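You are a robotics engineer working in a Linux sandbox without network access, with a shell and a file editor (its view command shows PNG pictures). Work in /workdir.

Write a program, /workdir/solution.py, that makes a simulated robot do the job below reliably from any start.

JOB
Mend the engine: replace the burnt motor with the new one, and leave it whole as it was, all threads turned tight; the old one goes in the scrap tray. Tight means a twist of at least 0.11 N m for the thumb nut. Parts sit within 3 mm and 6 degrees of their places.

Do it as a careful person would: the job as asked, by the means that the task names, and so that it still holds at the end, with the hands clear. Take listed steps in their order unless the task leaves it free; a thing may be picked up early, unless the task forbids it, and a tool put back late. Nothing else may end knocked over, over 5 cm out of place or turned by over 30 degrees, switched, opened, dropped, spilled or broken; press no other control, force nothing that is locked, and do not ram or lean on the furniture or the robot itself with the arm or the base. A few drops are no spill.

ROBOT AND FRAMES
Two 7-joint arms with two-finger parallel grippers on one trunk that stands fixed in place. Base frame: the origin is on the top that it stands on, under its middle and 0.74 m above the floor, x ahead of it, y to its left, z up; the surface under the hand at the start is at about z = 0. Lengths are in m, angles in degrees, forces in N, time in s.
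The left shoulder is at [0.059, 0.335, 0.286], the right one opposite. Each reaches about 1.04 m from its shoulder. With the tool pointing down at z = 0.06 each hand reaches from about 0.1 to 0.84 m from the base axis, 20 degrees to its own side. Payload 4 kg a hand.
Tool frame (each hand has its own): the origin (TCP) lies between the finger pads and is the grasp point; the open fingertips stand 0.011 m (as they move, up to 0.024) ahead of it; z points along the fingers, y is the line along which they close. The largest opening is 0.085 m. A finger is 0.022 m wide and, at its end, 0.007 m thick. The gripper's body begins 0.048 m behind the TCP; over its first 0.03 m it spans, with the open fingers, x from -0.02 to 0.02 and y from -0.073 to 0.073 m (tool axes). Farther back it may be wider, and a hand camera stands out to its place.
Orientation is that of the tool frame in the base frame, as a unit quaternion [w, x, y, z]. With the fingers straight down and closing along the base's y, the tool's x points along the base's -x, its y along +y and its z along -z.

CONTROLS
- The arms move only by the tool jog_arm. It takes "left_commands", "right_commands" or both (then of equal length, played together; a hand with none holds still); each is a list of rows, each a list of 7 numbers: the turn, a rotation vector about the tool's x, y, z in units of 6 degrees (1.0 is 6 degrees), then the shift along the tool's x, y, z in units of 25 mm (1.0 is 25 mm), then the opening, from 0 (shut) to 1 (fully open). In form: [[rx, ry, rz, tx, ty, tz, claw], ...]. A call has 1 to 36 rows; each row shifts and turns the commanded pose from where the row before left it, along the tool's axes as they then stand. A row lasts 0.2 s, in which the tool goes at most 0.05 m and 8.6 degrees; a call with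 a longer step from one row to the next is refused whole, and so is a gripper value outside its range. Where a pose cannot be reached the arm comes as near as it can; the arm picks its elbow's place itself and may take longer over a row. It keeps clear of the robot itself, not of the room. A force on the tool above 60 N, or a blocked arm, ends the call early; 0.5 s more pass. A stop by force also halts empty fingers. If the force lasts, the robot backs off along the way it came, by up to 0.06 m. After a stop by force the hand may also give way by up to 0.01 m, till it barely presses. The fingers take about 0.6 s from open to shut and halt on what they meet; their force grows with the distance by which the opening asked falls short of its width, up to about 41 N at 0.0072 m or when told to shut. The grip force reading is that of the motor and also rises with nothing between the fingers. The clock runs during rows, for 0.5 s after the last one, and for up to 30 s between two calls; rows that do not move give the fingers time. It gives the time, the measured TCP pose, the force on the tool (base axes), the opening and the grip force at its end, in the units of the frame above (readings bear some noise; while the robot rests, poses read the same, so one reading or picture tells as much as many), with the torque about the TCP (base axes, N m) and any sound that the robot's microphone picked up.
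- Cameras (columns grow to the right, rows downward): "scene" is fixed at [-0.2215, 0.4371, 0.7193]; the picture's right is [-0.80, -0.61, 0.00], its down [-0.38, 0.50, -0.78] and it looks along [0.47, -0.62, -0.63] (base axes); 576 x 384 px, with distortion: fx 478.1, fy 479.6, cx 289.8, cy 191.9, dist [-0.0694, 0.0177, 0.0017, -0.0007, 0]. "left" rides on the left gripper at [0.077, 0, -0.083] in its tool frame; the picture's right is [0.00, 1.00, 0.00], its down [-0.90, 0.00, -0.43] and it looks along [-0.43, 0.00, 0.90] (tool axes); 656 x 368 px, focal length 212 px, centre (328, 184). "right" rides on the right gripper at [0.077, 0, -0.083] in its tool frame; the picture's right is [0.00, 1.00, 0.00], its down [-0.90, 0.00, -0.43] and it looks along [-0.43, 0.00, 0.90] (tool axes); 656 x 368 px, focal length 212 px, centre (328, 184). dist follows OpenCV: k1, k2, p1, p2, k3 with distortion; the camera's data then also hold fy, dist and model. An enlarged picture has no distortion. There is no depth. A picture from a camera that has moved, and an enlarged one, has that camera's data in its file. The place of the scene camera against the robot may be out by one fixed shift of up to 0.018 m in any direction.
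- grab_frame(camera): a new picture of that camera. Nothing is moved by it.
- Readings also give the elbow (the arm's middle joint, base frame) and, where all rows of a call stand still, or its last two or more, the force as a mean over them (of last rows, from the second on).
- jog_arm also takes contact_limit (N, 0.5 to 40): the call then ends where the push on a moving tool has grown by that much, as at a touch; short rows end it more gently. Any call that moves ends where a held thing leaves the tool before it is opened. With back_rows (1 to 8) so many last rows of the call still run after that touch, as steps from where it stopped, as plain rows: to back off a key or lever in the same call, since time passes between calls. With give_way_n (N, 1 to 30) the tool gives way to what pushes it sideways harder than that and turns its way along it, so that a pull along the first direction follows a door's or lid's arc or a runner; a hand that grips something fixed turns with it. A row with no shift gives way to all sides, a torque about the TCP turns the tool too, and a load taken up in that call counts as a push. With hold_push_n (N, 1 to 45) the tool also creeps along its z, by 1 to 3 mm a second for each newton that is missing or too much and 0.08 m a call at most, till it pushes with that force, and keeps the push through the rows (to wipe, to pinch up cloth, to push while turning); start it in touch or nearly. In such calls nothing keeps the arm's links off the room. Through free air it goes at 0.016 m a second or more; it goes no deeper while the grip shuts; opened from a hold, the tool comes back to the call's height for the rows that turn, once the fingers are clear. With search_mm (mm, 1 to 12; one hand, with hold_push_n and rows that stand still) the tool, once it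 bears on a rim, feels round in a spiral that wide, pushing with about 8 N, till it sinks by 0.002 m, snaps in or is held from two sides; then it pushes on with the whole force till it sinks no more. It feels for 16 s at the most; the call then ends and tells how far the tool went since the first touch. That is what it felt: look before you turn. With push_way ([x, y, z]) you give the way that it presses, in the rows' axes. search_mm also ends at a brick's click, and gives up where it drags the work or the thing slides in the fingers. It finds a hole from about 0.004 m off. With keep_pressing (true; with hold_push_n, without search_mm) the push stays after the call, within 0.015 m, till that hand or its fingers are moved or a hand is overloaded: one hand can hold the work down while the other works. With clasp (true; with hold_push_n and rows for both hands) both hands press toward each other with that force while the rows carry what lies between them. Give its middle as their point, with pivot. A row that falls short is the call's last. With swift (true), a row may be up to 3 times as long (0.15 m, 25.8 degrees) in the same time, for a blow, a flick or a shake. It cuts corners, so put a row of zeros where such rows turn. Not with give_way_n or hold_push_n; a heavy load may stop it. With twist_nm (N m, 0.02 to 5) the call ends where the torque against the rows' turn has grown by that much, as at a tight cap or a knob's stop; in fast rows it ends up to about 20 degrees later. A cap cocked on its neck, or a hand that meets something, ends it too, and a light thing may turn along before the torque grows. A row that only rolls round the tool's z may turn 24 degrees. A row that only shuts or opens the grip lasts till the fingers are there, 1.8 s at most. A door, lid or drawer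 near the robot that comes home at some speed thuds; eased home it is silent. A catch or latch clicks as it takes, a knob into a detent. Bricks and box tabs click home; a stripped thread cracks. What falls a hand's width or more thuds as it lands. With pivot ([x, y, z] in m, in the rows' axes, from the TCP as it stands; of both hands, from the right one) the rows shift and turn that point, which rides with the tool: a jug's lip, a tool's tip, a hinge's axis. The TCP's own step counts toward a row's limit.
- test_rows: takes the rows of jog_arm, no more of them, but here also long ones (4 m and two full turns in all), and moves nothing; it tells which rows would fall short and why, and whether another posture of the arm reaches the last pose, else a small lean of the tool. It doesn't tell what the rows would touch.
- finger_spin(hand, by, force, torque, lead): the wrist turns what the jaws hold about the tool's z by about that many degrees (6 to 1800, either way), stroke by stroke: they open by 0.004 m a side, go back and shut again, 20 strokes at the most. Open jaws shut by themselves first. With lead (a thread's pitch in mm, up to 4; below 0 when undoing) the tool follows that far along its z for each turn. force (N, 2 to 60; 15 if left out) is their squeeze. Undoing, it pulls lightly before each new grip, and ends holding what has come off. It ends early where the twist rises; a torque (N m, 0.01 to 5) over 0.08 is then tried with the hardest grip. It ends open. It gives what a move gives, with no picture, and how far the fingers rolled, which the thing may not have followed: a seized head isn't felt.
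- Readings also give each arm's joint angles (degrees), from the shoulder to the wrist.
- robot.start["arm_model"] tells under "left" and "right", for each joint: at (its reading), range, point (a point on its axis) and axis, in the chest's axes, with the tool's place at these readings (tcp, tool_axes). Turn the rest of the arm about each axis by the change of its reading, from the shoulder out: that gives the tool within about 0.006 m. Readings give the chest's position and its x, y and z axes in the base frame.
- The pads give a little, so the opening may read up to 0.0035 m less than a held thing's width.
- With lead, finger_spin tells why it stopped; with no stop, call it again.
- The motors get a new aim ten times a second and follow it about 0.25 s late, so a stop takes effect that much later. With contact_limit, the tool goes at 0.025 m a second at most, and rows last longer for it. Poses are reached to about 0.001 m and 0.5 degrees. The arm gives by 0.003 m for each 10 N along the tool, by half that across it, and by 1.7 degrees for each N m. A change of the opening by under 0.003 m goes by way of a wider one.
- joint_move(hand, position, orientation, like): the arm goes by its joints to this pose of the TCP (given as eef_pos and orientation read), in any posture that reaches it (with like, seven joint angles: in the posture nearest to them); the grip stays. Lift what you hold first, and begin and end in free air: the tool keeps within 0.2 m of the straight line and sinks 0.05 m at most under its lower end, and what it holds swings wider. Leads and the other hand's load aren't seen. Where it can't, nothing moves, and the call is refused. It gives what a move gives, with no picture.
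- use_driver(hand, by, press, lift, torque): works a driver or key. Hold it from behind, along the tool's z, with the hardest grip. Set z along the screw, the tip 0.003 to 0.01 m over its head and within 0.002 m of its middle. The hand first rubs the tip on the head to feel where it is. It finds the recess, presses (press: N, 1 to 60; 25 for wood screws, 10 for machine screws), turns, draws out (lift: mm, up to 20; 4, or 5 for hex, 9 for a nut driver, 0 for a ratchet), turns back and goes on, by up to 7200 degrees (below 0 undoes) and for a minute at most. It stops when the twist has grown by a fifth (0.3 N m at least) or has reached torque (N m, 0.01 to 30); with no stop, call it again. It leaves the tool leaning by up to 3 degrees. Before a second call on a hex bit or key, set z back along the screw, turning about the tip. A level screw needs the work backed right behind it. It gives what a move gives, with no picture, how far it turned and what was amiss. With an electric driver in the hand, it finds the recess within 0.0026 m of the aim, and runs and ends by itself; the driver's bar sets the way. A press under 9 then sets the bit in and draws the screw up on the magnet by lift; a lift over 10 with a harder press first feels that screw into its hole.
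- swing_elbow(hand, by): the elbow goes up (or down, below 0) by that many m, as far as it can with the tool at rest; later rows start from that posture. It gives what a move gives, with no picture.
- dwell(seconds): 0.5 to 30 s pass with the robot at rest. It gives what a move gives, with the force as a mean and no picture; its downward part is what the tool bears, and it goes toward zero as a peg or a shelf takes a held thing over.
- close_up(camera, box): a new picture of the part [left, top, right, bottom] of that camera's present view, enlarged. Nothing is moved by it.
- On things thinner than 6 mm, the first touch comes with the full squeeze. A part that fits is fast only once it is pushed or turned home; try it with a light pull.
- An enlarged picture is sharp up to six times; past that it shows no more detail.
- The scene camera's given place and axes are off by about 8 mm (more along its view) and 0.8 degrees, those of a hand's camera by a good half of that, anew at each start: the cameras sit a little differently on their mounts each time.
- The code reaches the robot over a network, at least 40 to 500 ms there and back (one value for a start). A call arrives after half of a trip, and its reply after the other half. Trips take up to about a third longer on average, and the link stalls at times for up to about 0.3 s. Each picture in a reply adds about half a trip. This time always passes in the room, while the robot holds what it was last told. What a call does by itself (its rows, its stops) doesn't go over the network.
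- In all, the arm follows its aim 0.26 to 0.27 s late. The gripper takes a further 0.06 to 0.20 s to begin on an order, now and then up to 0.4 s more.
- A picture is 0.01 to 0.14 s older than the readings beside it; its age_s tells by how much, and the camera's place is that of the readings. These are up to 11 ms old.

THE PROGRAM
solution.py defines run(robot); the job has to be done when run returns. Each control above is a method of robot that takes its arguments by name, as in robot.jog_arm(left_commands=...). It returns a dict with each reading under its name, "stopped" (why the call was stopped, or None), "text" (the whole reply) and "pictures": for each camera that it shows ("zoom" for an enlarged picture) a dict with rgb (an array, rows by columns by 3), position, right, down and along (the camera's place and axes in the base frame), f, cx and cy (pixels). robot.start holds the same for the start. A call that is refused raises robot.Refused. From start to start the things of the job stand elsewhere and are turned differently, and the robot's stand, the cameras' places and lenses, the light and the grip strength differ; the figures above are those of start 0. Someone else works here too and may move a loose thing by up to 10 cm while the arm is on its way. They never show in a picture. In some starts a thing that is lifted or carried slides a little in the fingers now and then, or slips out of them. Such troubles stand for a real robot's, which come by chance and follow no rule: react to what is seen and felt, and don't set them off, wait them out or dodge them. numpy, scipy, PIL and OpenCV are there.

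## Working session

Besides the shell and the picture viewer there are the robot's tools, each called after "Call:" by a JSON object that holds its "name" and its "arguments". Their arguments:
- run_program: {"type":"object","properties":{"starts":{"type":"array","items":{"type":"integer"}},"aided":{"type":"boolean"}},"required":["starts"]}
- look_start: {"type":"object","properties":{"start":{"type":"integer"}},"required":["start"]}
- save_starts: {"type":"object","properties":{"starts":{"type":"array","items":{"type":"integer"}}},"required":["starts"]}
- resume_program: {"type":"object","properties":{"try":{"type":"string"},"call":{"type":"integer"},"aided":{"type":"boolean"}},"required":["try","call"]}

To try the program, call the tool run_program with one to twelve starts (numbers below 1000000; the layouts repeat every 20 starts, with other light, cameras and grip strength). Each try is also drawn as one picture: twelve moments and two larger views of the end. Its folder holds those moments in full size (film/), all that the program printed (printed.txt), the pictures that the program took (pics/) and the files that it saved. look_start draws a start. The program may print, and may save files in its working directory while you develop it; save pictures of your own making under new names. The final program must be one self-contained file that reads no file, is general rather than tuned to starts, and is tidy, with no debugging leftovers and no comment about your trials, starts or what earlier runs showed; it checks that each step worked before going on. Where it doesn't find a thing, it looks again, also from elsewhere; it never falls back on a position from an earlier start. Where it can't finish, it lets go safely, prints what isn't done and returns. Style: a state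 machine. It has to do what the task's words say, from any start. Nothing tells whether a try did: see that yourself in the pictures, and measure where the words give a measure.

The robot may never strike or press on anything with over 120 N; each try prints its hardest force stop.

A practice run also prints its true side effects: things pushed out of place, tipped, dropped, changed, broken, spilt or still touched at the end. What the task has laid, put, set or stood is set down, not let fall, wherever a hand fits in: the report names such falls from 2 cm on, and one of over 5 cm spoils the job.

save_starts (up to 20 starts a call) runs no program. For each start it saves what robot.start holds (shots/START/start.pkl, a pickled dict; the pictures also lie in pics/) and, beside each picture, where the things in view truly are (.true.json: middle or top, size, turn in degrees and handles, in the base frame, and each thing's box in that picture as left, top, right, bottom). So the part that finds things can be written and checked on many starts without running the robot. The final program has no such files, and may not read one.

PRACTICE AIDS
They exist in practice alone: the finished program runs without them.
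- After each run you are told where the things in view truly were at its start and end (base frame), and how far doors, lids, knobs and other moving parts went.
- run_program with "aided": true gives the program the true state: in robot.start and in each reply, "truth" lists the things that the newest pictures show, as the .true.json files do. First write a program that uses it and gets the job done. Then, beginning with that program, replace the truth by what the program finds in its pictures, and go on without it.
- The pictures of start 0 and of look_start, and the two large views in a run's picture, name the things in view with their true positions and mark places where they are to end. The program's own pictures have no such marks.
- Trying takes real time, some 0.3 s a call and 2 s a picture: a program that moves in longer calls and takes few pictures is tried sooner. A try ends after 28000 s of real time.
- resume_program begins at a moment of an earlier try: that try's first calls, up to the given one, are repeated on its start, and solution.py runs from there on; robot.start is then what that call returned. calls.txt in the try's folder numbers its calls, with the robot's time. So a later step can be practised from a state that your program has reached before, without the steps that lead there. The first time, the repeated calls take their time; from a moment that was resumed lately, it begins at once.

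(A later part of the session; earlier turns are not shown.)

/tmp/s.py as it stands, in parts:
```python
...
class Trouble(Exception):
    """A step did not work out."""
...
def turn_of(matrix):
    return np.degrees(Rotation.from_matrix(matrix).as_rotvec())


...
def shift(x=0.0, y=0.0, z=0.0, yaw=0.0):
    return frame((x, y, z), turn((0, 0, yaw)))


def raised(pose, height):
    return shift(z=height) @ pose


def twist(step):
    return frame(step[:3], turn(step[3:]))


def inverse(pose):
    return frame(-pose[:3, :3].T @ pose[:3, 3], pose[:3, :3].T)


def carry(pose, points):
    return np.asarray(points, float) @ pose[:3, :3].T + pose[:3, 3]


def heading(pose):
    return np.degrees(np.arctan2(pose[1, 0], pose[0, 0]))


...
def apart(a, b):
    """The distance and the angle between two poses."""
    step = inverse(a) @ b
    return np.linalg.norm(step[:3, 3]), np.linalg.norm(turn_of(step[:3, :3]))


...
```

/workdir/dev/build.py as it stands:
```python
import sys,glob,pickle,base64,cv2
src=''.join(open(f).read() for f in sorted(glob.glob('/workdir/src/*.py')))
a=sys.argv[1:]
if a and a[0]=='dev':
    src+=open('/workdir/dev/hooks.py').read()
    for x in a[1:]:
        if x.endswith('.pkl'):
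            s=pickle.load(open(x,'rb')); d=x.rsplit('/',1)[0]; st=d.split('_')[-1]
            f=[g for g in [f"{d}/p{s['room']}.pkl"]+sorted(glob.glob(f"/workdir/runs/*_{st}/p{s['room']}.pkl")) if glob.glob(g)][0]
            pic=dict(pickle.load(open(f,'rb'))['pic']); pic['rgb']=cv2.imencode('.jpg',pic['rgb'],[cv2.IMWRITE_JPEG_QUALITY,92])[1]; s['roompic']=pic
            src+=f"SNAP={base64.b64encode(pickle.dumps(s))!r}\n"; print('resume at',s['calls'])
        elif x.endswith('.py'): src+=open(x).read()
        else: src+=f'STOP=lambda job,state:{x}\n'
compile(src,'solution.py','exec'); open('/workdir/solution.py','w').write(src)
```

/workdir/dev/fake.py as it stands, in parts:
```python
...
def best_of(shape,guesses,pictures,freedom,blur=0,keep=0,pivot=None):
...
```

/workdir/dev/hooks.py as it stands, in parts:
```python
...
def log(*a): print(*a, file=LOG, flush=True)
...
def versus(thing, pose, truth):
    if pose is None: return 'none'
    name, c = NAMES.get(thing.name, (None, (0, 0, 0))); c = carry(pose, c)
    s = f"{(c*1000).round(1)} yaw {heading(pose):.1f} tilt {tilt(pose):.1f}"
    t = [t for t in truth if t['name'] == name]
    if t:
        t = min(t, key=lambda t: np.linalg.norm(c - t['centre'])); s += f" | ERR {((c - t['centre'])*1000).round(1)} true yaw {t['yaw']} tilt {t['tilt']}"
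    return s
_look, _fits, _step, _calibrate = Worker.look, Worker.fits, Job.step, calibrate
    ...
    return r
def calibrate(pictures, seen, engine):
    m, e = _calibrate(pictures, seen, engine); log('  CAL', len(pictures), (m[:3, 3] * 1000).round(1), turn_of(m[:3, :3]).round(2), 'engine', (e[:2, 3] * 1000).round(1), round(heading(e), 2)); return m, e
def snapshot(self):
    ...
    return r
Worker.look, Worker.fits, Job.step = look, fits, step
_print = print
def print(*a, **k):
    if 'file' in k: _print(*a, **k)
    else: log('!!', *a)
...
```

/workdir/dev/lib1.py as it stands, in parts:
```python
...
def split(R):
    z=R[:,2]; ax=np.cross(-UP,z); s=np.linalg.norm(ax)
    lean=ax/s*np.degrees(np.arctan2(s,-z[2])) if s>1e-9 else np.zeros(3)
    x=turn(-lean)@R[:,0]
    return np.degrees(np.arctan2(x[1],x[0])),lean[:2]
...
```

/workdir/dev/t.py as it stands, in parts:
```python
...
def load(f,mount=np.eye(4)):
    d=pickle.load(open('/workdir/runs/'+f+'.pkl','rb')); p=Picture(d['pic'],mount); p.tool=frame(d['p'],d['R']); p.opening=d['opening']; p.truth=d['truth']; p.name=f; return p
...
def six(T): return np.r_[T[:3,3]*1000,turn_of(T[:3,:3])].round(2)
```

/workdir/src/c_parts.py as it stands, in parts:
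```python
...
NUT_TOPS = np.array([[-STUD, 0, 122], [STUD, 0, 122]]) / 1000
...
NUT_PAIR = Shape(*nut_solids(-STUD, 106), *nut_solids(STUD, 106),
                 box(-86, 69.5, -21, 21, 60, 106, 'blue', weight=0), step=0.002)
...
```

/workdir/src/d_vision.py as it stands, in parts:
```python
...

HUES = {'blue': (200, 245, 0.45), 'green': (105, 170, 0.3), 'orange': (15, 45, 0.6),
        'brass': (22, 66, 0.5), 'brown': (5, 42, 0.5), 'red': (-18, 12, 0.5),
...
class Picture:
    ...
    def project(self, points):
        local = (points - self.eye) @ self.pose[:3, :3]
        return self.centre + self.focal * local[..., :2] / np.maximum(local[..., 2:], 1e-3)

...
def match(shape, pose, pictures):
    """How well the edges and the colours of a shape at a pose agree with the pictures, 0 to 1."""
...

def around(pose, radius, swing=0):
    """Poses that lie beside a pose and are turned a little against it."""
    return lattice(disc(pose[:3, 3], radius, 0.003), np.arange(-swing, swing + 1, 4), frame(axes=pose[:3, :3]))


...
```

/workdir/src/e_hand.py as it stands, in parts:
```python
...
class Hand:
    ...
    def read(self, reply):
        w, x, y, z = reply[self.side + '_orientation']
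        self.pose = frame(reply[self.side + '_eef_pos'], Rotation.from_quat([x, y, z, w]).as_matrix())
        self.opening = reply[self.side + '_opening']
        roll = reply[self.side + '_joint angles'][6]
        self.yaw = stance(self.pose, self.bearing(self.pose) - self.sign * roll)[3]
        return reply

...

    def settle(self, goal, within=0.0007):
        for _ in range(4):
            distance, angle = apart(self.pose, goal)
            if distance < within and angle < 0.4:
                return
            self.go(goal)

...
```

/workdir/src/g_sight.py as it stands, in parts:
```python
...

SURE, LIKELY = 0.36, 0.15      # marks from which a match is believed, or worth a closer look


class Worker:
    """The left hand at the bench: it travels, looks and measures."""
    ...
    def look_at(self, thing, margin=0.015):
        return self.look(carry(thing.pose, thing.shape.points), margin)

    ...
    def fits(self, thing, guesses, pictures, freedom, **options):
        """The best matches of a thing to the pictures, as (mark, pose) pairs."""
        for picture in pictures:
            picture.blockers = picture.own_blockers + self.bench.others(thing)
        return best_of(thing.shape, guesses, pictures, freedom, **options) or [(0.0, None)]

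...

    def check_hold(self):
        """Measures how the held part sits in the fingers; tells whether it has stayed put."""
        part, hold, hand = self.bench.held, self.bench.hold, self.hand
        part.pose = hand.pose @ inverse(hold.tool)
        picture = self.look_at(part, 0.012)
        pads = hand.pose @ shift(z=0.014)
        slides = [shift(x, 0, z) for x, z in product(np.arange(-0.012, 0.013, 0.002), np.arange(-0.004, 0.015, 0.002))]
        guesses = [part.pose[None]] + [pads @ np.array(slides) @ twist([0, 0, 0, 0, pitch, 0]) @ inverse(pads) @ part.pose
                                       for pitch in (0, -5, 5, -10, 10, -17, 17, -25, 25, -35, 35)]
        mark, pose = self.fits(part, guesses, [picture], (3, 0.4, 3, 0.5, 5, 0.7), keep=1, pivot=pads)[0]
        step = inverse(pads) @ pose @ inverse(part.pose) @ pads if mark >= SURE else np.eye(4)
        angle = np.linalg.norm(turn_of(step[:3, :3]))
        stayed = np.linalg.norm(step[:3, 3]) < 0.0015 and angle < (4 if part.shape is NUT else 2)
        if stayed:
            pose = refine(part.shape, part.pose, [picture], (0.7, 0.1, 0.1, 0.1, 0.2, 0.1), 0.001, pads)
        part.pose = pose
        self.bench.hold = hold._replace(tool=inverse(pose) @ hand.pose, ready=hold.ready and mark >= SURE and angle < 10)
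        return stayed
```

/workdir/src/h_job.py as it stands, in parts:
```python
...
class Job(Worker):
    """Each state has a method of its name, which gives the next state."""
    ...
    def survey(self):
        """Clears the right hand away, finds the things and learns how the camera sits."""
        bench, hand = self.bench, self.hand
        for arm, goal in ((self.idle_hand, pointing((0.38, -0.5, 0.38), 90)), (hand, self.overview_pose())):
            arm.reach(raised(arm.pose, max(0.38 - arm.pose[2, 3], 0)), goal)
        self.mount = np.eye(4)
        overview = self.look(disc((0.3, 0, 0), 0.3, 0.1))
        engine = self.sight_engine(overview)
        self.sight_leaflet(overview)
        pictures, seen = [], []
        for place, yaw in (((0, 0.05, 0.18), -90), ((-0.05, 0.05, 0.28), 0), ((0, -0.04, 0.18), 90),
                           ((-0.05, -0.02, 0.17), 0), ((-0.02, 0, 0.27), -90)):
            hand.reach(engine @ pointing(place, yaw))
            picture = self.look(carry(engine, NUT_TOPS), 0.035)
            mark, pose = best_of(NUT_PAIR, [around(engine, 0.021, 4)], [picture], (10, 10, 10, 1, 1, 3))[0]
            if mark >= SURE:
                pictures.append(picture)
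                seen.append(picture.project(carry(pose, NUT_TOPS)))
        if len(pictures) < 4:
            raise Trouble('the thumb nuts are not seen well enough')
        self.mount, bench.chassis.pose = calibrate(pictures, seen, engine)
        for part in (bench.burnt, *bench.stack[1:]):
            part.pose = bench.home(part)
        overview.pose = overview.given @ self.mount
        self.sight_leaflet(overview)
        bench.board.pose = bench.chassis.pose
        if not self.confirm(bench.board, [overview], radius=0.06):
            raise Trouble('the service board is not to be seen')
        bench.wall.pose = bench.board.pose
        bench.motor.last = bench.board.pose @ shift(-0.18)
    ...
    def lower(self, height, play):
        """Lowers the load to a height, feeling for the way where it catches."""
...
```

View /workdir/dev/m1.png

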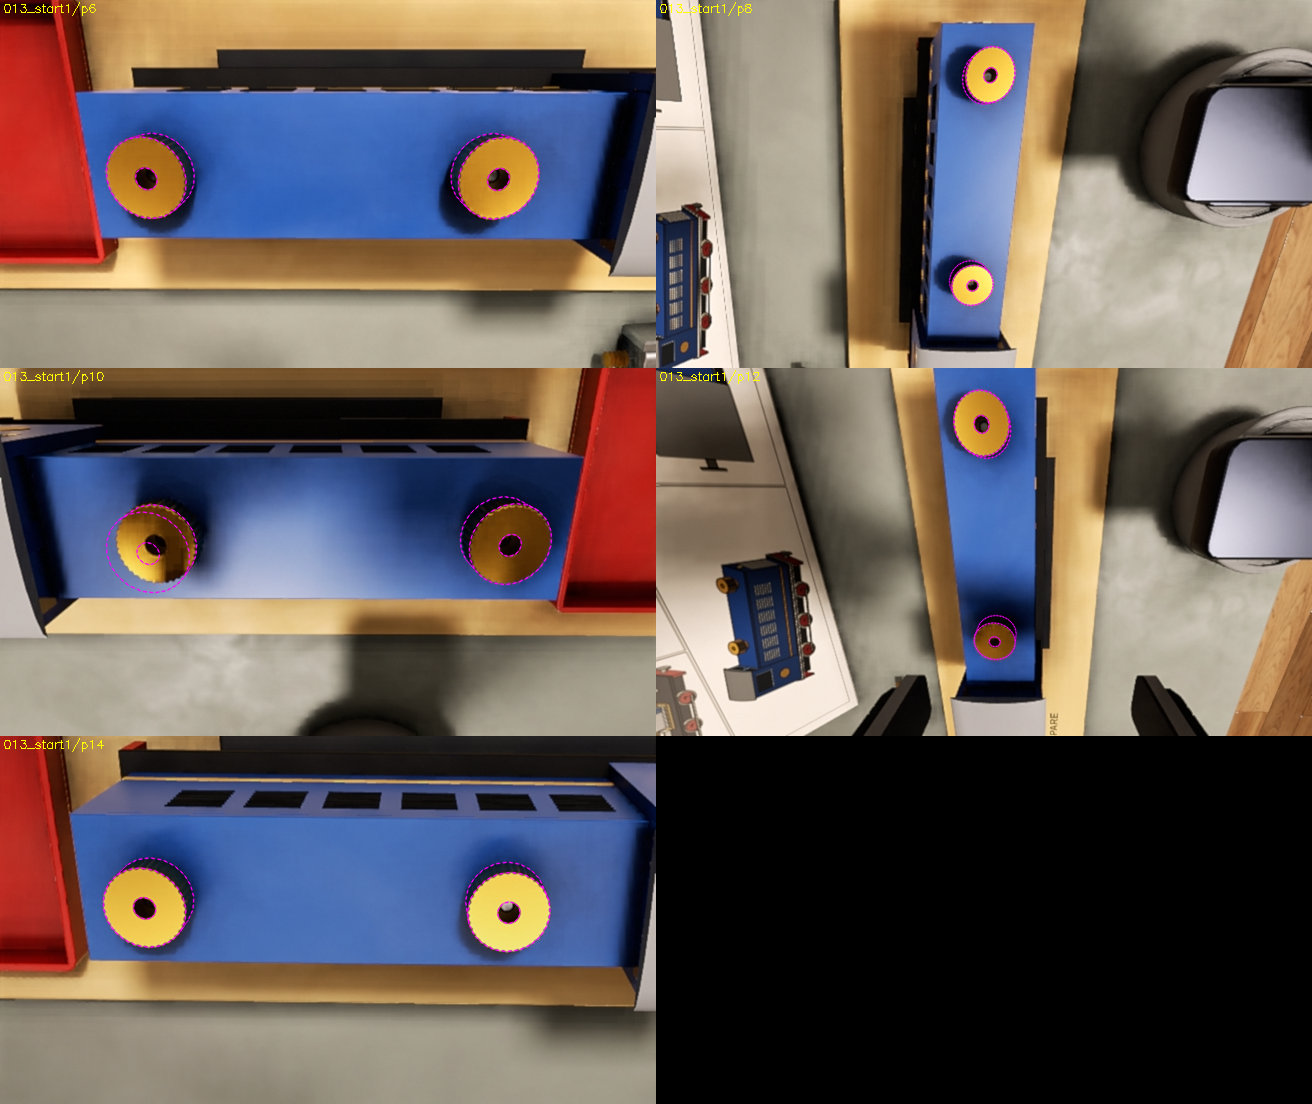

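```bash
cd /workdir && python3 - <<'E'
import re
def sub(f,a,b):
    s=open(f).read(); assert s.count(a)==1,(f,a,s.count(a)); open(f,'w').write(s.replace(a,b))
s=open('src/d_vision.py').read()
i=s.index('def calibrate(')
s=s[:i]+'''def sight_nuts(picture, engine):
    """The pixels of both nuts' tops in a picture of the whole engine, or None."""
    guesses = [around(raised(engine, z), 0.021, 4) for z in np.arange(-0.018, 0.019, 0.006)]
    mark, pose = best_of(NUT_PAIR, guesses, [picture], (10, 10, 10, 1, 1, 3), keep=2)[0]
    return picture.project(carry(pose, NUT_TOPS)) if mark >= SURE else None


def calibrate(views, engine):
    """How the camera sits on its mount and where the engine stands, from (picture, nuts' tops) pairs."""
    def misses(values):
        tops = carry(shift(values[6], values[7], 0, values[8]), NUT_TOPS)
        errors = []
        for picture, pixels in views:
            picture.pose = picture.given @ twist(values[:6])
            errors += list((picture.project(tops) - pixels).ravel() / picture.focal / 0.001)
        return np.r_[errors, values[:3] / (0.005, 0.005, 0.01), values[3:6] / 0.7]

    while len(views) >= 4:
        best = least_squares(misses, np.r_[np.zeros(6), engine[:2, 3], heading(engine)],
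                             x_scale=[1e-3] * 3 + [0.3] * 3 + [1e-3] * 2 + [0.3]).x
        errors = np.sqrt((misses(best)[:-6].reshape(-1, 4) ** 2).mean(1))
        if errors.max() < 3:
            return twist(best[:6]), shift(best[6], best[7], 0, best[8])
        views = [view for k, view in enumerate(views) if k != errors.argmax()]
    raise Trouble('the thumb nuts are not seen well enough')
'''
s=s.replace("\n\n\ndef around(","\n\ndef around(")
s=s.replace("HUES = {","SURE, LIKELY = 0.36, 0.15      # marks from which a match is believed, or worth a closer look\nHUES = {")
open('src/d_vision.py','w').write(s)
sub('src/g_sight.py',"SURE, LIKELY = 0.36, 0.15      # marks from which a match is believed, or worth a closer look\n\n\n","")
sub('src/h_job.py','''        pictures, seen = [], []
''','''        views = []
''')
sub('src/h_job.py','''            mark, pose = best_of(NUT_PAIR, [around(engine, 0.021, 4)], [picture], (10, 10, 10, 1, 1, 3))[0]
            if mark >= SURE:
                pictures.append(picture)
                seen.append(picture.project(carry(pose, NUT_TOPS)))
        if len(pictures) < 4:
            raise Trouble('the thumb nuts are not seen well enough')
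        self.mount, bench.chassis.pose = calibrate(pictures, seen, engine)
''','''            views.append((picture, sight_nuts(picture, engine)))
        self.mount, bench.chassis.pose = calibrate([view for view in views if view[1] is not None], engine)
''')
sub('dev/hooks.py','''def calibrate(pictures, seen, engine):
    m, e = _calibrate(pictures, seen, engine); log('  CAL', len(pictures),''','''def calibrate(views, engine):
    m, e = _calibrate(views, engine); log('  CAL', len(views),''')
E
cat > dev/x2.py <<'E'
exec(open('/workdir/dev/t.py').read())
for base in (4,18,32,46):
    engine=shift(0.18,0.019,0,-90)
    t=time.time()
    views=[(p,sight_nuts(p,engine)) for p in (load(f'013_start1/p{base+2*k}') for k in range(1,6))]
    m,e=calibrate(views,engine); print(six(m),six(e),time.time()-t)
    print([((p.project(carry(e,NUT_TOPS))-s)/p.focal*1000).round(1).ravel() for p,s in views])
E
python3 dev/x2.py; grep -n "calibrate\|best_of" dev/fake.py
```

```text
[  1.2    3.81 -10.03  -0.12  -0.43  -0.17] [179.83  18.46   0.     0.     0.   -89.87] 0.933713436126709
[array([-0.3, -0.2, -0.1,  0.2]), array([ 0.1, -0.3, -0.5,  0.5]), array([ 0.5, -0.4, -0.1,  0.3]), array([-0.1,  1.2,  0.1, -0.6]), array([ 0.1, -0.4,  0.5, -0.3])]
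[  1.14   3.71 -10.02  -0.17  -0.36  -0.31] [179.84  18.43   0.     0.     0.   -89.72] 0.9854099750518799
[array([ 0.1, -0.2, -0.5, -0.1]), array([ 0. ,  0.2, -0.2,  0.2]), array([ 0.6, -0.3,  0.1, -0.2]), array([-0.2,  0.8,  0. ,  0.2]), array([-0.2, -0.3,  0.2, -0.3])]
[  0.97   3.64 -10.09  -0.16  -0.32  -0.35] [180.04  18.37   0.     0.     0.   -89.69] 0.8869881629943848
[array([ 0.4, -0.4,  0.5, -0.2]), array([-0.4, -0.3, -0.3,  0.1]), array([ 0.8,  0.2, -0.4,  0.8]), array([-0.5,  0.5, -0.5, -0.6]), array([-0.3,  0. ,  0.5, -0. ])]
[ 1.21  4.25 -9.88  0.03 -0.43 -0.21] [179.87  18.45   0.     0.     0.   -89.83] 0.8938472270965576
[array([-0.1,  0.2, -0.3,  0.5]), array([ 0.4, -0.1, -0.4,  0. ]), array([ 0.2, -0.2, -0.7, -0. ]), array([ 0. ,  0.6,  0.5, -0.6]), array([-0. , -0.2,  0.3, -0. ])]
83:def best_of(shape,guesses,pictures,freedom,blur=0,keep=0,pivot=None):
```

```bash
cd /workdir && python3 - <<'E'
s=open('src/g_sight.py').read()
i=s.index('    def check_hold(')
s=s[:i]+'''    def check_hold(self):
        """Measures how the held part sits in the fingers; tells whether it has stayed put."""
        part, hold, hand = self.bench.held, self.bench.hold, self.hand
        part.pose = hand.pose @ inverse(hold.tool)
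        pictures = [self.look_at(part, 0.012)]
        pads = hand.pose @ shift(z=0.014)
        taken = inverse(pads) @ part.pose

        def slide(pose):
            step = inverse(pads) @ pose @ inverse(taken)
            return np.linalg.norm(step[:3, 3]), np.linalg.norm(turn_of(step[:3, :3]))

        slides = np.array([shift(x, 0, z) for x in np.arange(-0.012, 0.013, 0.002)
                           for z in np.arange(-0.004, 0.015, 0.002)])
        guesses = [pads @ slides @ twist([0, 0, 0, 0, pitch, 0]) @ taken
                   for pitch in (0, -5, 5, -10, 10, -17, 17, -25, 25, -35, 35)]
        same = self.fits(part, [part.pose[None]], pictures, (0.7, 0.1, 0.1, 0.1, 0.2, 0.1), blur=0.001, pivot=pads)[0]
        moved = self.fits(part, [part.pose[None], *guesses], pictures, (3, 0.4, 3, 0.5, 5, 0.7), keep=1, pivot=pads)
        moved = [(mark - 0.03 - np.dot(slide(pose), (5, 0.002)), pose) for mark, pose in moved if mark >= SURE]
        mark, pose = max([same, *moved], key=lambda pair: pair[0])
        distance, angle = slide(pose)
        part.pose = pose
        self.bench.hold = hold._replace(tool=inverse(pose) @ hand.pose, ready=hold.ready and mark >= LIKELY and angle < 10)
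        return distance < 0.002 and angle < 2
'''
open('src/g_sight.py','w').write(s)
def sub(f,a,b):
    s=open(f).read(); assert s.count(a)==1,(f,a,s.count(a)); open(f,'w').write(s.replace(a,b))
sub('src/e_hand.py','''    def settle(self, goal, within=0.0007):
        for _ in range(4):
            distance, angle = apart(self.pose, goal)
            if distance < within and angle < 0.4:
''','''    def settle(self, goal, within=0.0007):
        for _ in range(4):
            distance, angle = apart(self.pose, goal)
            if distance < within and angle < 0.7:
''')
sub('dev/hooks.py','''Worker.look, Worker.fits, Job.step = look, fits, step''','''_check = Worker.check_hold
def check_hold(self):
    before = self.bench.hold; r = _check(self); part = self.bench.held
    log('  HELD', part.name, 'stayed', r, 'ready', self.bench.hold.ready, '| was', versus(part, self.hand.pose @ inverse(before.tool), ROBOT.truth), '| now', versus(part, part.pose, ROBOT.truth).split('|')[-1][:24]); return r
Worker.look, Worker.fits, Job.step, Worker.check_hold = look, fits, step, check_hold''')
E
sed -n 75,110p dev/fake.py; python3 dev/build.py dev && OMP_NUM_THREADS=1 python3 dev/fake.py 12 3 | tail -5
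```

```text
                if not b.on_engine(p) and gap_between(p.shape,p.pose,b.others(p))<-0.002: s.hits.add(('load',p.name))
            h.pose=new; h.yaw=stance(new,h.yaw)[3]
            if side=='left':
                if b.hand_room(new,s.open,b.others(s.held))<-0.002: s.hits.add(('hand',JOB.part and JOB.part.name))
                if abs(h.yaw-h.bearing(new))>190 or not 0.243<np.linalg.norm(h.to_wrist(new))<0.73: s.hits.add(('range',JOB.part and JOB.part.name))
            if stop: return s.reply(stop)
        return s.reply()
MOT={0:(.271,.145,155,15),1:(.289,.201,94,90),2:(.287,.147,74,90),3:(.275,.119,138,14),4:(.114,.183,-136,0),5:(.192,.224,-173,0),6:(.138,.149,-74,0),7:(.247,.286,-49,0),8:(.092,.116,61,19),9:(.245,.168,82,0),10:(.303,.145,76,0),11:(.282,.128,90,90),12:(.297,-.012,-126,0),13:(.267,.09,154,18),14:(.103,.188,-40,0),15:(.123,.187,18,0),16:(.314,.027,-87,0),17:(.07,.022,81,90),18:(.05,.1,-132,0),19:(.147,.247,109,0)}
def best_of(shape,guesses,pictures,freedom,blur=0,keep=0,pivot=None):
    if shape in (ENGINE,NUT_PAIR): return [(0.8,R.b.chassis.pose)]
    G=[g for g in guesses if len(g)]
    if not G: return []
    G=np.vstack(G)[:,:3,3]; c=[t for t in R.b.things if t.shape is shape]
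    t=min(c,key=lambda t:np.linalg.norm(G-t.pose[:3,3],axis=1).min())
    if shape is NUT and tilt(t.pose)<5:
        g=[g for g in guesses if len(g)][0][0]
        return [(0.8 if np.linalg.norm(G-t.pose[:3,3],axis=1).min()<0.02 else 0.1,t.pose@shift(yaw=heading(g)-heading(t.pose)))]
    vis=np.mean([p.clear(carry(t.pose,shape.points)).mean() for p in pictures])
    if vis<0.15 and VERB: print('   poor view',t.name,round(vis,2))
    return [(0.8 if np.linalg.norm(G-t.pose[:3,3],axis=1).min()<0.02 else 0.1,t.pose)]
def refine(shape,pose,*a,**k): return pose
Picture.likeness=lambda s,c:np.ones((368,656),np.float32)
def sightings(self,thing,picture,centre,radius):
    t=next(t for t in R.b.things if t.name==thing.name); picture.blockers=picture.own_blockers+self.bench.others(thing)
    return [t.pose] if np.linalg.norm(t.middle()-centre)<radius and picture.clear(t.middle()[None])[0] else []
Worker.sightings=sightings
_step=Job.step
def step(self,state):
    t=time.time(); t0=R.t; r=_step(self,state)
    if state is not State.PLAN:
        TRACE.append(state.name[:3]+':'+(self.part.name[:3] if self.part else ''))
        if VERB or time.time()-t>4: print(f'  {state.name} {self.part and self.part.name} -> {r.name} cpu {time.time()-t:.1f} robot {R.t-t0:.0f} hand',stance(self.hand.pose,self.hand.yaw),self.bench.held and (self.bench.hold.width,self.bench.hold.ready))
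    return r
Job.step=step
VERB='-v' in sys.argv
if __name__=='__main__':
The engine is mended, both nuts are tight and the burnt motor is in the scrap tray.
12 robot 707 cpu 10 pics 66 hits set() [] True FIN:new MEA:new PIC:new FIT:new MEA:new
The engine is mended, both nuts are tight and the burnt motor is in the scrap tray.
3 robot 695 cpu 11 pics 66 hits set() [] True FIN:new MEA:new PIC:new FIT:new MEA:new
```

Call:
{"name": "run_program", "arguments": {"starts": [1,4,6,8,13,17], "aided": true}}

```text
start 1: the program ran to its end; ended at 1101 s after 468 calls; force stops 0; side effects: none; picture: runs/014_start1/film.png
truly, at the start (base frame, m): new motor middle [0.289, 0.201, 0.012], turned 94.0 degrees; engine body middle [0.18, 0.052, 0.085], turned -90.0 degrees; thumb nut middle [0.18, 0.067, 0.114], turned -90.0 degrees; thumb nut middle [0.18, -0.029, 0.114], turned -90.0 degrees; scrap tray inside top [0.18, -0.13, 0.013], turned -90.0 degrees; engine leaflet middle [0.44, -0.009, 0.133], turned -91.0 degrees; engine chassis middle [0.18, 0.05, 0.062], turned -90.0 degrees; scrap tray middle [0.18, -0.13, 0.019], turned -90.0 degrees; service board middle [0.18, 0.05, 0.011], turned -90.0 degrees
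truly, at the end (base frame, m): new motor middle [0.178, 0.021, 0.056], turned -90.0 degrees; engine body middle [0.177, 0.052, 0.085], turned -90.0 degrees; thumb nut middle [0.179, 0.068, 0.114], turned 97.0 degrees; burnt motor middle [0.179, -0.131, 0.026], turned -90.0 degrees; scrap tray inside top [0.18, -0.131, 0.013], turned -90.0 degrees; scrap tray middle [0.18, -0.131, 0.019], turned -90.0 degrees; engine chassis middle [0.178, 0.051, 0.062], turned -90.0 degrees; service board middle [0.18, 0.049, 0.011], turned -90.0 degrees; blue plug middle [0.426, -0.509, 0.007], turned -90.0 degrees; blue plug middle [0.426, -0.455, 0.007], turned -90.0 degrees; purple plug middle [0.426, -0.561, 0.007], turned -90.0 degrees; blue lead middle [0.301, -0.482, 0.003]; engine leaflet middle [0.44, -0.009, 0.133], turned -91.0 degrees; purple plug middle [0.426, -0.615, 0.007], turned -90.0 degrees; purple lead middle [0.301, -0.588, 0.003]; green plug middle [0.426, -0.667, 0.007], turned -90.0 degrees

start 4: the program ran to its end; ended at 969 s after 464 calls; force stops 0; side effects: none; picture: runs/014_start4/film.png
truly, at the start (base frame, m): new motor middle [0.114, 0.183, 0.022], turned -136.0 degrees; engine body middle [0.18, -0.048, 0.085], turned -90.0 degrees; thumb nut middle [0.18, -0.033, 0.114], turned -90.0 degrees; thumb nut middle [0.18, -0.129, 0.114], turned -90.0 degrees; scrap tray inside top [0.18, -0.23, 0.013], turned -90.0 degrees; engine leaflet middle [0.423, -0.104, 0.133], turned -98.0 degrees; scrap tray middle [0.18, -0.23, 0.019], turned -90.0 degrees; blue plug middle [0.426, -0.555, 0.007], turned -90.0 degrees; engine chassis middle [0.18, -0.05, 0.062], turned -90.0 degrees
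truly, at the end (base frame, m): engine body middle [0.181, -0.049, 0.085], turned -90.0 degrees; thumb nut middle [0.18, -0.033, 0.114], turned 84.0 degrees; thumb nut middle [0.181, -0.129, 0.114], turned 88.0 degrees; burnt motor middle [0.181, -0.23, 0.026], turned -89.0 degrees; scrap tray inside top [0.18, -0.23, 0.013], turned -90.0 degrees; scrap tray middle [0.18, -0.23, 0.019], turned -90.0 degrees; engine leaflet middle [0.423, -0.104, 0.133], turned -98.0 degrees; engine chassis middle [0.18, -0.05, 0.062], turned -89.0 degrees; service board middle [0.18, -0.05, 0.011], turned -90.0 degrees; blue plug middle [0.426, -0.555, 0.007], turned -90.0 degrees; blue plug middle [0.426, -0.609, 0.007], turned -90.0 degrees; blue lead middle [0.301, -0.582, 0.003]; purple plug middle [0.426, -0.661, 0.007], turned -90.0 degrees; purple lead middle [0.301, -0.688, 0.003]; purple plug middle [0.426, -0.715, 0.007], turned -90.0 degrees

start 6: the program ran to its end; ended at 1056 s after 488 calls; force stops 0; side effects: none; picture: runs/014_start6/film.png
truly, at the start (base frame, m): new motor middle [0.138, 0.149, 0.022], turned -74.0 degrees; engine body middle [0.18, -0.048, 0.085], turned -90.0 degrees; thumb nut middle [0.18, -0.033, 0.114], turned -90.0 degrees; thumb nut middle [0.18, -0.129, 0.114], turned -90.0 degrees; scrap tray inside top [0.18, -0.23, 0.013], turned -90.0 degrees; engine leaflet middle [0.462, -0.096, 0.133], turned -87.0 degrees; blue plug middle [0.426, -0.555, 0.007], turned -90.0 degrees; blue plug middle [0.426, -0.609, 0.007], turned -90.0 degrees; purple plug middle [0.426, -0.661, 0.007], turned -90.0 degrees; blue lead middle [0.301, -0.582, 0.003]; purple plug middle [0.426, -0.715, 0.007], turned -90.0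 degrees; purple lead middle [0.301, -0.688, 0.003]
truly, at the end (base frame, m): engine body middle [0.179, -0.05, 0.085], turned -91.0 degrees; thumb nut middle [0.179, -0.034, 0.114], turned 96.0 degrees; thumb nut middle [0.177, -0.13, 0.114], turned 89.0 degrees; burnt motor middle [0.178, -0.231, 0.026], turned -90.0 degrees; scrap tray inside top [0.18, -0.23, 0.013], turned -90.0 degrees; scrap tray middle [0.18, -0.23, 0.019], turned -90.0 degrees; engine chassis middle [0.179, -0.051, 0.062], turned -91.0 degrees; engine leaflet middle [0.462, -0.096, 0.133], turned -87.0 degrees; service board middle [0.18, -0.05, 0.011], turned -90.0 degrees; blue plug middle [0.426, -0.555, 0.007], turned -90.0 degrees; blue plug middle [0.426, -0.609, 0.007], turned -90.0 degrees; blue lead middle [0.301, -0.582, 0.003]; purple plug middle [0.426, -0.661, 0.007], turned -90.0 degrees; purple lead middle [0.301, -0.688, 0.003]; purple plug middle [0.426, -0.715, 0.007], turned -90.0 degrees

start 8: the program ran to its end; ended at 838 s after 399 calls; force stops 0; side effects: none; picture: runs/014_start8/film.png
truly, at the start (base frame, m): new motor middle [0.092, 0.116, 0.018], turned 61.0 degrees; engine body middle [0.18, -0.048, 0.085], turned -90.0 degrees; thumb nut middle [0.18, -0.033, 0.114], turned -90.0 degrees; thumb nut middle [0.18, -0.129, 0.114], turned -90.0 degrees; scrap tray inside top [0.18, -0.23, 0.013], turned -90.0 degrees; blue plug middle [0.426, -0.555, 0.007], turned -90.0 degrees; engine leaflet middle [0.472, -0.027, 0.133], turned -91.0 degrees; blue plug middle [0.426, -0.609, 0.007], turned -90.0 degrees; purple plug middle [0.426, -0.661, 0.007], turned -90.0 degrees; purple plug middle [0.426, -0.715, 0.007], turned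 -90.0 degrees; blue lead middle [0.301, -0.582, 0.003]; green plug middle [0.426, -0.767, 0.007], turned -90.0 degrees; purple lead middle [0.301, -0.688, 0.003]; green plug middle [0.426, -0.821, 0.007], turned -90.0 degrees; green lead middle [0.301, -0.794, 0.003]; engine chassis middle [0.18, -0.05, 0.062], turned -90.0 degrees
truly, at the end (base frame, m): new motor middle [0.18, -0.08, 0.056], turned -90.0 degrees; motor clamp middle [0.18, -0.081, 0.067], turned -90.0 degrees; ballast block middle [0.277, -0.017, 0.006], turned -95.0 degrees; circuit board middle [0.52, 0.378, 0.006], turned -90.0 degrees; engine body middle [0.626, 0.375, 0.042], turned -92.0 degrees; thumb nut middle [0.419, 0.277, 0.008], turned -67.0 degrees; thumb nut middle [0.469, 0.278, 0.008], turned -54.0 degrees; burnt motor middle [0.18, -0.231, 0.026], turned -90.0 degrees; scrap tray inside top [0.18, -0.23, 0.013], turned -90.0 degrees; engine chassis middle [0.18, -0.05, 0.062], turned -90.0 degrees; engine leaflet middle [0.472, -0.031, 0.133], turned -92.0 degrees; service board middle [0.18, -0.05, 0.011], turned -90.0 degrees; scrap tray middle [0.18, -0.23, 0.019], turned -90.0 degrees; blue plug middle [0.426, -0.555, 0.007], turned -90.0 degrees; blue plug middle [0.426, -0.609, 0.007], turned -90.0 degrees; blue lead middle [0.301, -0.582, 0.003]

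start 13: the program ran to its end; ended at 639 s after 627 calls; force stops 0; side effects: none; picture: runs/014_start13/film.png
truly, at the start (base frame, m): new motor middle [0.267, 0.09, 0.019], turned 154.0 degrees; engine body middle [0.18, 0.052, 0.085], turned -90.0 degrees; thumb nut middle [0.18, 0.067, 0.114], turned -90.0 degrees; thumb nut middle [0.18, -0.029, 0.114], turned -90.0 degrees; scrap tray inside top [0.18, -0.13, 0.013], turned -90.0 degrees; engine leaflet middle [0.463, 0.074, 0.133], turned -74.0 degrees; scrap tray middle [0.18, -0.13, 0.019], turned -90.0 degrees
truly, at the end (base frame, m): new motor middle [0.268, 0.09, 0.019], turned 155.0 degrees; motor clamp middle [0.408, 0.479, 0.008], turned -90.0 degrees; ballast block middle [0.462, 0.479, 0.006], turned -90.0 degrees; circuit board middle [0.518, 0.48, 0.006], turned -90.0 degrees; engine body middle [0.614, 0.476, 0.042], turned -90.0 degrees; thumb nut middle [0.417, 0.38, 0.008], turned 108.0 degrees; thumb nut middle [0.467, 0.38, 0.008], turned 109.0 degrees; burnt motor middle [0.179, -0.131, 0.026], turned -90.0 degrees; scrap tray inside top [0.18, -0.13, 0.013], turned -90.0 degrees; engine chassis middle [0.179, 0.05, 0.062], turned -88.0 degrees; engine leaflet middle [0.463, 0.074, 0.133], turned -74.0 degrees; service board middle [0.18, 0.05, 0.011], turned -90.0 degrees; scrap tray middle [0.18, -0.13, 0.019], turned -90.0 degrees; blue plug middle [0.426, -0.509, 0.007], turned -90.0 degrees; blue plug middle [0.426, -0.455, 0.007], turned -90.0 degrees; purple plug middle [0.426, -0.561, 0.007], turned -90.0 degrees

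start 17: the program ran to its end; ended at 1173 s after 1424 calls; force stops 0; side effects: none; picture: runs/014_start17/film.png
truly, at the start (base frame, m): new motor middle [0.07, 0.022, 0.012], turned 81.0 degrees; engine body middle [0.18, 0.052, 0.085], turned -90.0 degrees; thumb nut middle [0.18, 0.067, 0.114], turned -90.0 degrees; thumb nut middle [0.18, -0.029, 0.114], turned -90.0 degrees; scrap tray inside top [0.18, -0.13, 0.013], turned -90.0 degrees; engine leaflet middle [0.457, 0.083, 0.133], turned -76.0 degrees; blue plug middle [0.426, -0.455, 0.007], turned -90.0 degrees; blue plug middle [0.426, -0.509, 0.007], turned -90.0 degrees; engine chassis middle [0.18, 0.05, 0.062], turned -90.0 degrees; scrap tray middle [0.18, -0.13, 0.019], turned -90.0 degrees; blue lead middle [0.301, -0.482, 0.003]
truly, at the end (base frame, m): engine body middle [0.179, 0.051, 0.085], turned -89.0 degrees; thumb nut middle [0.179, 0.067, 0.114], turned 97.0 degrees; thumb nut middle [0.181, -0.029, 0.114], turned 92.0 degrees; burnt motor middle [0.179, -0.132, 0.026], turned -90.0 degrees; scrap tray inside top [0.18, -0.13, 0.013], turned -90.0 degrees; scrap tray middle [0.18, -0.13, 0.019], turned -90.0 degrees; engine chassis middle [0.18, 0.05, 0.062], turned -89.0 degrees; service board middle [0.18, 0.05, 0.011], turned -90.0 degrees; blue plug middle [0.426, -0.509, 0.007], turned -90.0 degrees; blue plug middle [0.426, -0.455, 0.007], turned -90.0 degrees; purple plug middle [0.426, -0.561, 0.007], turned -90.0 degrees; blue lead middle [0.301, -0.482, 0.003]; purple plug middle [0.426, -0.615, 0.007], turned -90.0 degrees; purple lead middle [0.301, -0.588, 0.003]; green plug middle [0.426, -0.667, 0.007], turned -90.0 degrees; green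 lead middle [0.301, -0.694, 0.003]
```

```bash
cd /workdir; cat > dev/brief.py <<'E'
import sys,re,glob
for d in sorted(sum((glob.glob(f'/workdir/runs/{a}*') if '_' not in a else [f'/workdir/runs/{a}'] for a in sys.argv[1:]),[])):
    out=[]
    for l in open(d+'/log.txt'):
        l=l.rstrip()
        m=re.match(r'([A-Z_]+) (.*) #(\d+) t ([\d.]+)',l)
        if m:
            if m[1] not in('RECOVER','PLAN'): out.append(f"{m[1][:4].lower()}:{m[2][:3] if m[2]!='burnt motor' else 'bur'}"+(f"#{m[3]}" if '-n' in sys.argv else ''))
        elif l.startswith('!!'): out.append('\n   '+l[:110]+'\n')
        elif l.startswith('END') or 'Error' in l: out.append(l)
    print(d.split('/')[-1],' '.join(out))
E
python3 dev/brief.py 014
```

```text
014_start1 surv:Non unsc:fro lay_:fro unsc:rea lay_:rea pick:bod lay_:bod pick:cir lay_:cir pick:bal lay_:bal pick:cla lay_:cla pick:bur scra:bur find:new meas:new pick:new 
   !! PICK, new motor: the fingers did not close on it
 find:new pick:new lay_:new lay_:new pick:new lay_:new lay_:new pick:new fit:new meas:new pick:cla fit:cla meas:cla pick:bal fit:bal meas:bal pick:cir fit:cir meas:cir pick:bod fit:bod meas:bod pick:rea fit:rea scre:rea tigh:rea meas:rea pick:fro fit:fro scre:fro tigh:fro meas:fro chec:Non 
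   !! The engine is mended, both nuts are tight and the burnt motor is in the scrap tray.
 END 1100.5
014_start13 surv:Non unsc:fro lay_:fro unsc:rea lay_:rea pick:bod lay_:bod pick:cir 
   !! PICK, circuit board: there is no way to take hold of it
 find:cir pick:cir lay_:cir pick:bal lay_:bal pick:cla lay_:cla pick:bur scra:bur find:new meas:new pick:new 
   !! PICK, new motor: there is no way to take hold of it
 find:new pick:new 
   !! PICK, new motor: there is no way to take hold of it
 find:new pick:new 
   !! PICK, new motor: there is no way to take hold of it
 find:new pick:new 
   !! PICK, new motor: there is no way to take hold of it
 find:new pick:new 
   !! PICK, new motor: there is no way to take hold of it
 find:new pick:new 
   !! PICK, new motor: there is no way to take hold of it
 find:new pick:new 
   !! PICK, new motor: there is no way to take hold of it
 find:new pick:new 
   !! PICK, new motor: there is no way to take hold of it
 find:new 
   !! Not done: the new motor is not known to be fitted.
 
   !! Not done: the clamp is not known to be fitted.
 
   !! Not done: the ballast block is not known to be fitted.
 
   !! Not done: the circuit board is not known to be fitted.
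 
   !! Not done: the body is not known to be fitted.
 
   !! Not done: the rear nut is not known to be fitted.
 
   !! Not done: the front nut is not known to be fitted.
 END 638.5
014_start17 surv:Non unsc:fro lay_:fro unsc:rea lay_:rea pick:bod 
   !! PICK, body: there is no way to take hold of it
 find:bod pick:bod lay_:bod pick:cir 
   !! PICK, circuit board: there is no way to take hold of it
 find:cir pick:cir lay_:cir pick:bal lay_:bal pick:cla lay_:cla pick:bur scra:bur find:new meas:new pick:new lay_:new pick:new lay_:new pick:new fit:new meas:new pick:cla fit:cla meas:cla pick:bal fit:bal meas:bal pick:cir fit:cir meas:cir pick:bod fit:bod meas:bod pick:rea fit:rea scre:rea tigh:rea meas:rea pick:fro fit:fro scre:fro tigh:fro meas:fro chec:Non 
   !! The engine is mended, both nuts are tight and the burnt motor is in the scrap tray.
 END 1172.5
014_start4 surv:Non unsc:fro lay_:fro unsc:rea lay_:rea pick:bod lay_:bod lay_:bod pick:cir lay_:cir pick:bal lay_:bal pick:cla lay_:cla pick:bur scra:bur find:new meas:new pick:new lay_:new lay_:new lay_:new pick:new fit:new meas:new pick:cla fit:cla meas:cla pick:bal fit:bal 
   !! FIT, ballast block: the hand did not get there (stopped in row 13 (left hand): the held thing left the tool
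 find:bal meas:bal pick:bal fit:bal meas:bal pick:cir fit:cir meas:cir pick:bod fit:bod meas:bod pick:rea fit:rea scre:rea tigh:rea meas:rea pick:fro fit:fro scre:fro tigh:fro meas:fro chec:Non 
   !! The engine is mended, both nuts are tight and the burnt motor is in the scrap tray.
 END 969.3
014_start6 surv:Non unsc:fro lay_:fro unsc:rea lay_:rea pick:bod lay_:bod pick:cir lay_:cir pick:bal lay_:bal pick:cla lay_:cla pick:bur scra:bur find:new meas:new pick:new 
   !! PICK, new motor: the fingers did not close on it
 find:new pick:new lay_:new pick:new fit:new meas:new pick:cla fit:cla meas:cla pick:bal fit:bal meas:bal pick:cir fit:cir meas:cir pick:bod fit:bod meas:bod pick:rea fit:rea scre:rea tigh:rea meas:rea pick:fro fit:fro scre:fro tigh:fro meas:fro chec:Non 
   !! The engine is mended, both nuts are tight and the burnt motor is in the scrap tray.
 END 1056.4
014_start8 surv:Non unsc:fro lay_:fro lay_:fro unsc:rea lay_:rea pick:bod lay_:bod 
   !! LAY_ASIDE, body: it has slipped out of the fingers
 find:bod pick:cir lay_:cir pick:bal lay_:bal 
   !! LAY_ASIDE, ballast block: the hand did not get there (stopped in row 8 (left hand): the held thing left the
 find:bal pick:cla lay_:cla pick:bur scra:bur find:new meas:new pick:new lay_:new 
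   !! LAY_ASIDE, new motor: it has slipped out of the fingers
 find:new 
   !! FIND, new motor: the new motor is not to be seen
 find:new 
   !! FIND, new motor: the new motor is not to be seen
 find:new meas:new pick:new lay_:new lay_:new pick:new lay_:new pick:new fit:new meas:new pick:cla fit:cla meas:cla pick:bal 
   !! PICK, ballast block: there is no way to take hold of it
 find:bal pick:bal 
   !! PICK, ballast block: there is no way to take hold of it
 find:bal pick:bal 
   !! PICK, ballast block: there is no way to take hold of it
 find:bal pick:bal 
   !! PICK, ballast block: there is no way to take hold of it
 find:bal pick:bal 
   !! PICK, ballast block: there is no way to take hold of it
 find:bal pick:bal 
   !! PICK, ballast block: there is no way to take hold of it
 find:bal pick:bal 
   !! PICK, ballast block: there is no way to take hold of it
 find:bal pick:bal 
   !! Not done: the ballast block is not known to be fitted.
 
   !! Not done: the circuit board is not known to be fitted.
 
   !! Not done: the body is not known to be fitted.
 
   !! Not done: the rear nut is not known to be fitted.
 
   !! Not done: the front nut is not known to be fitted.
 END 838.4
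```

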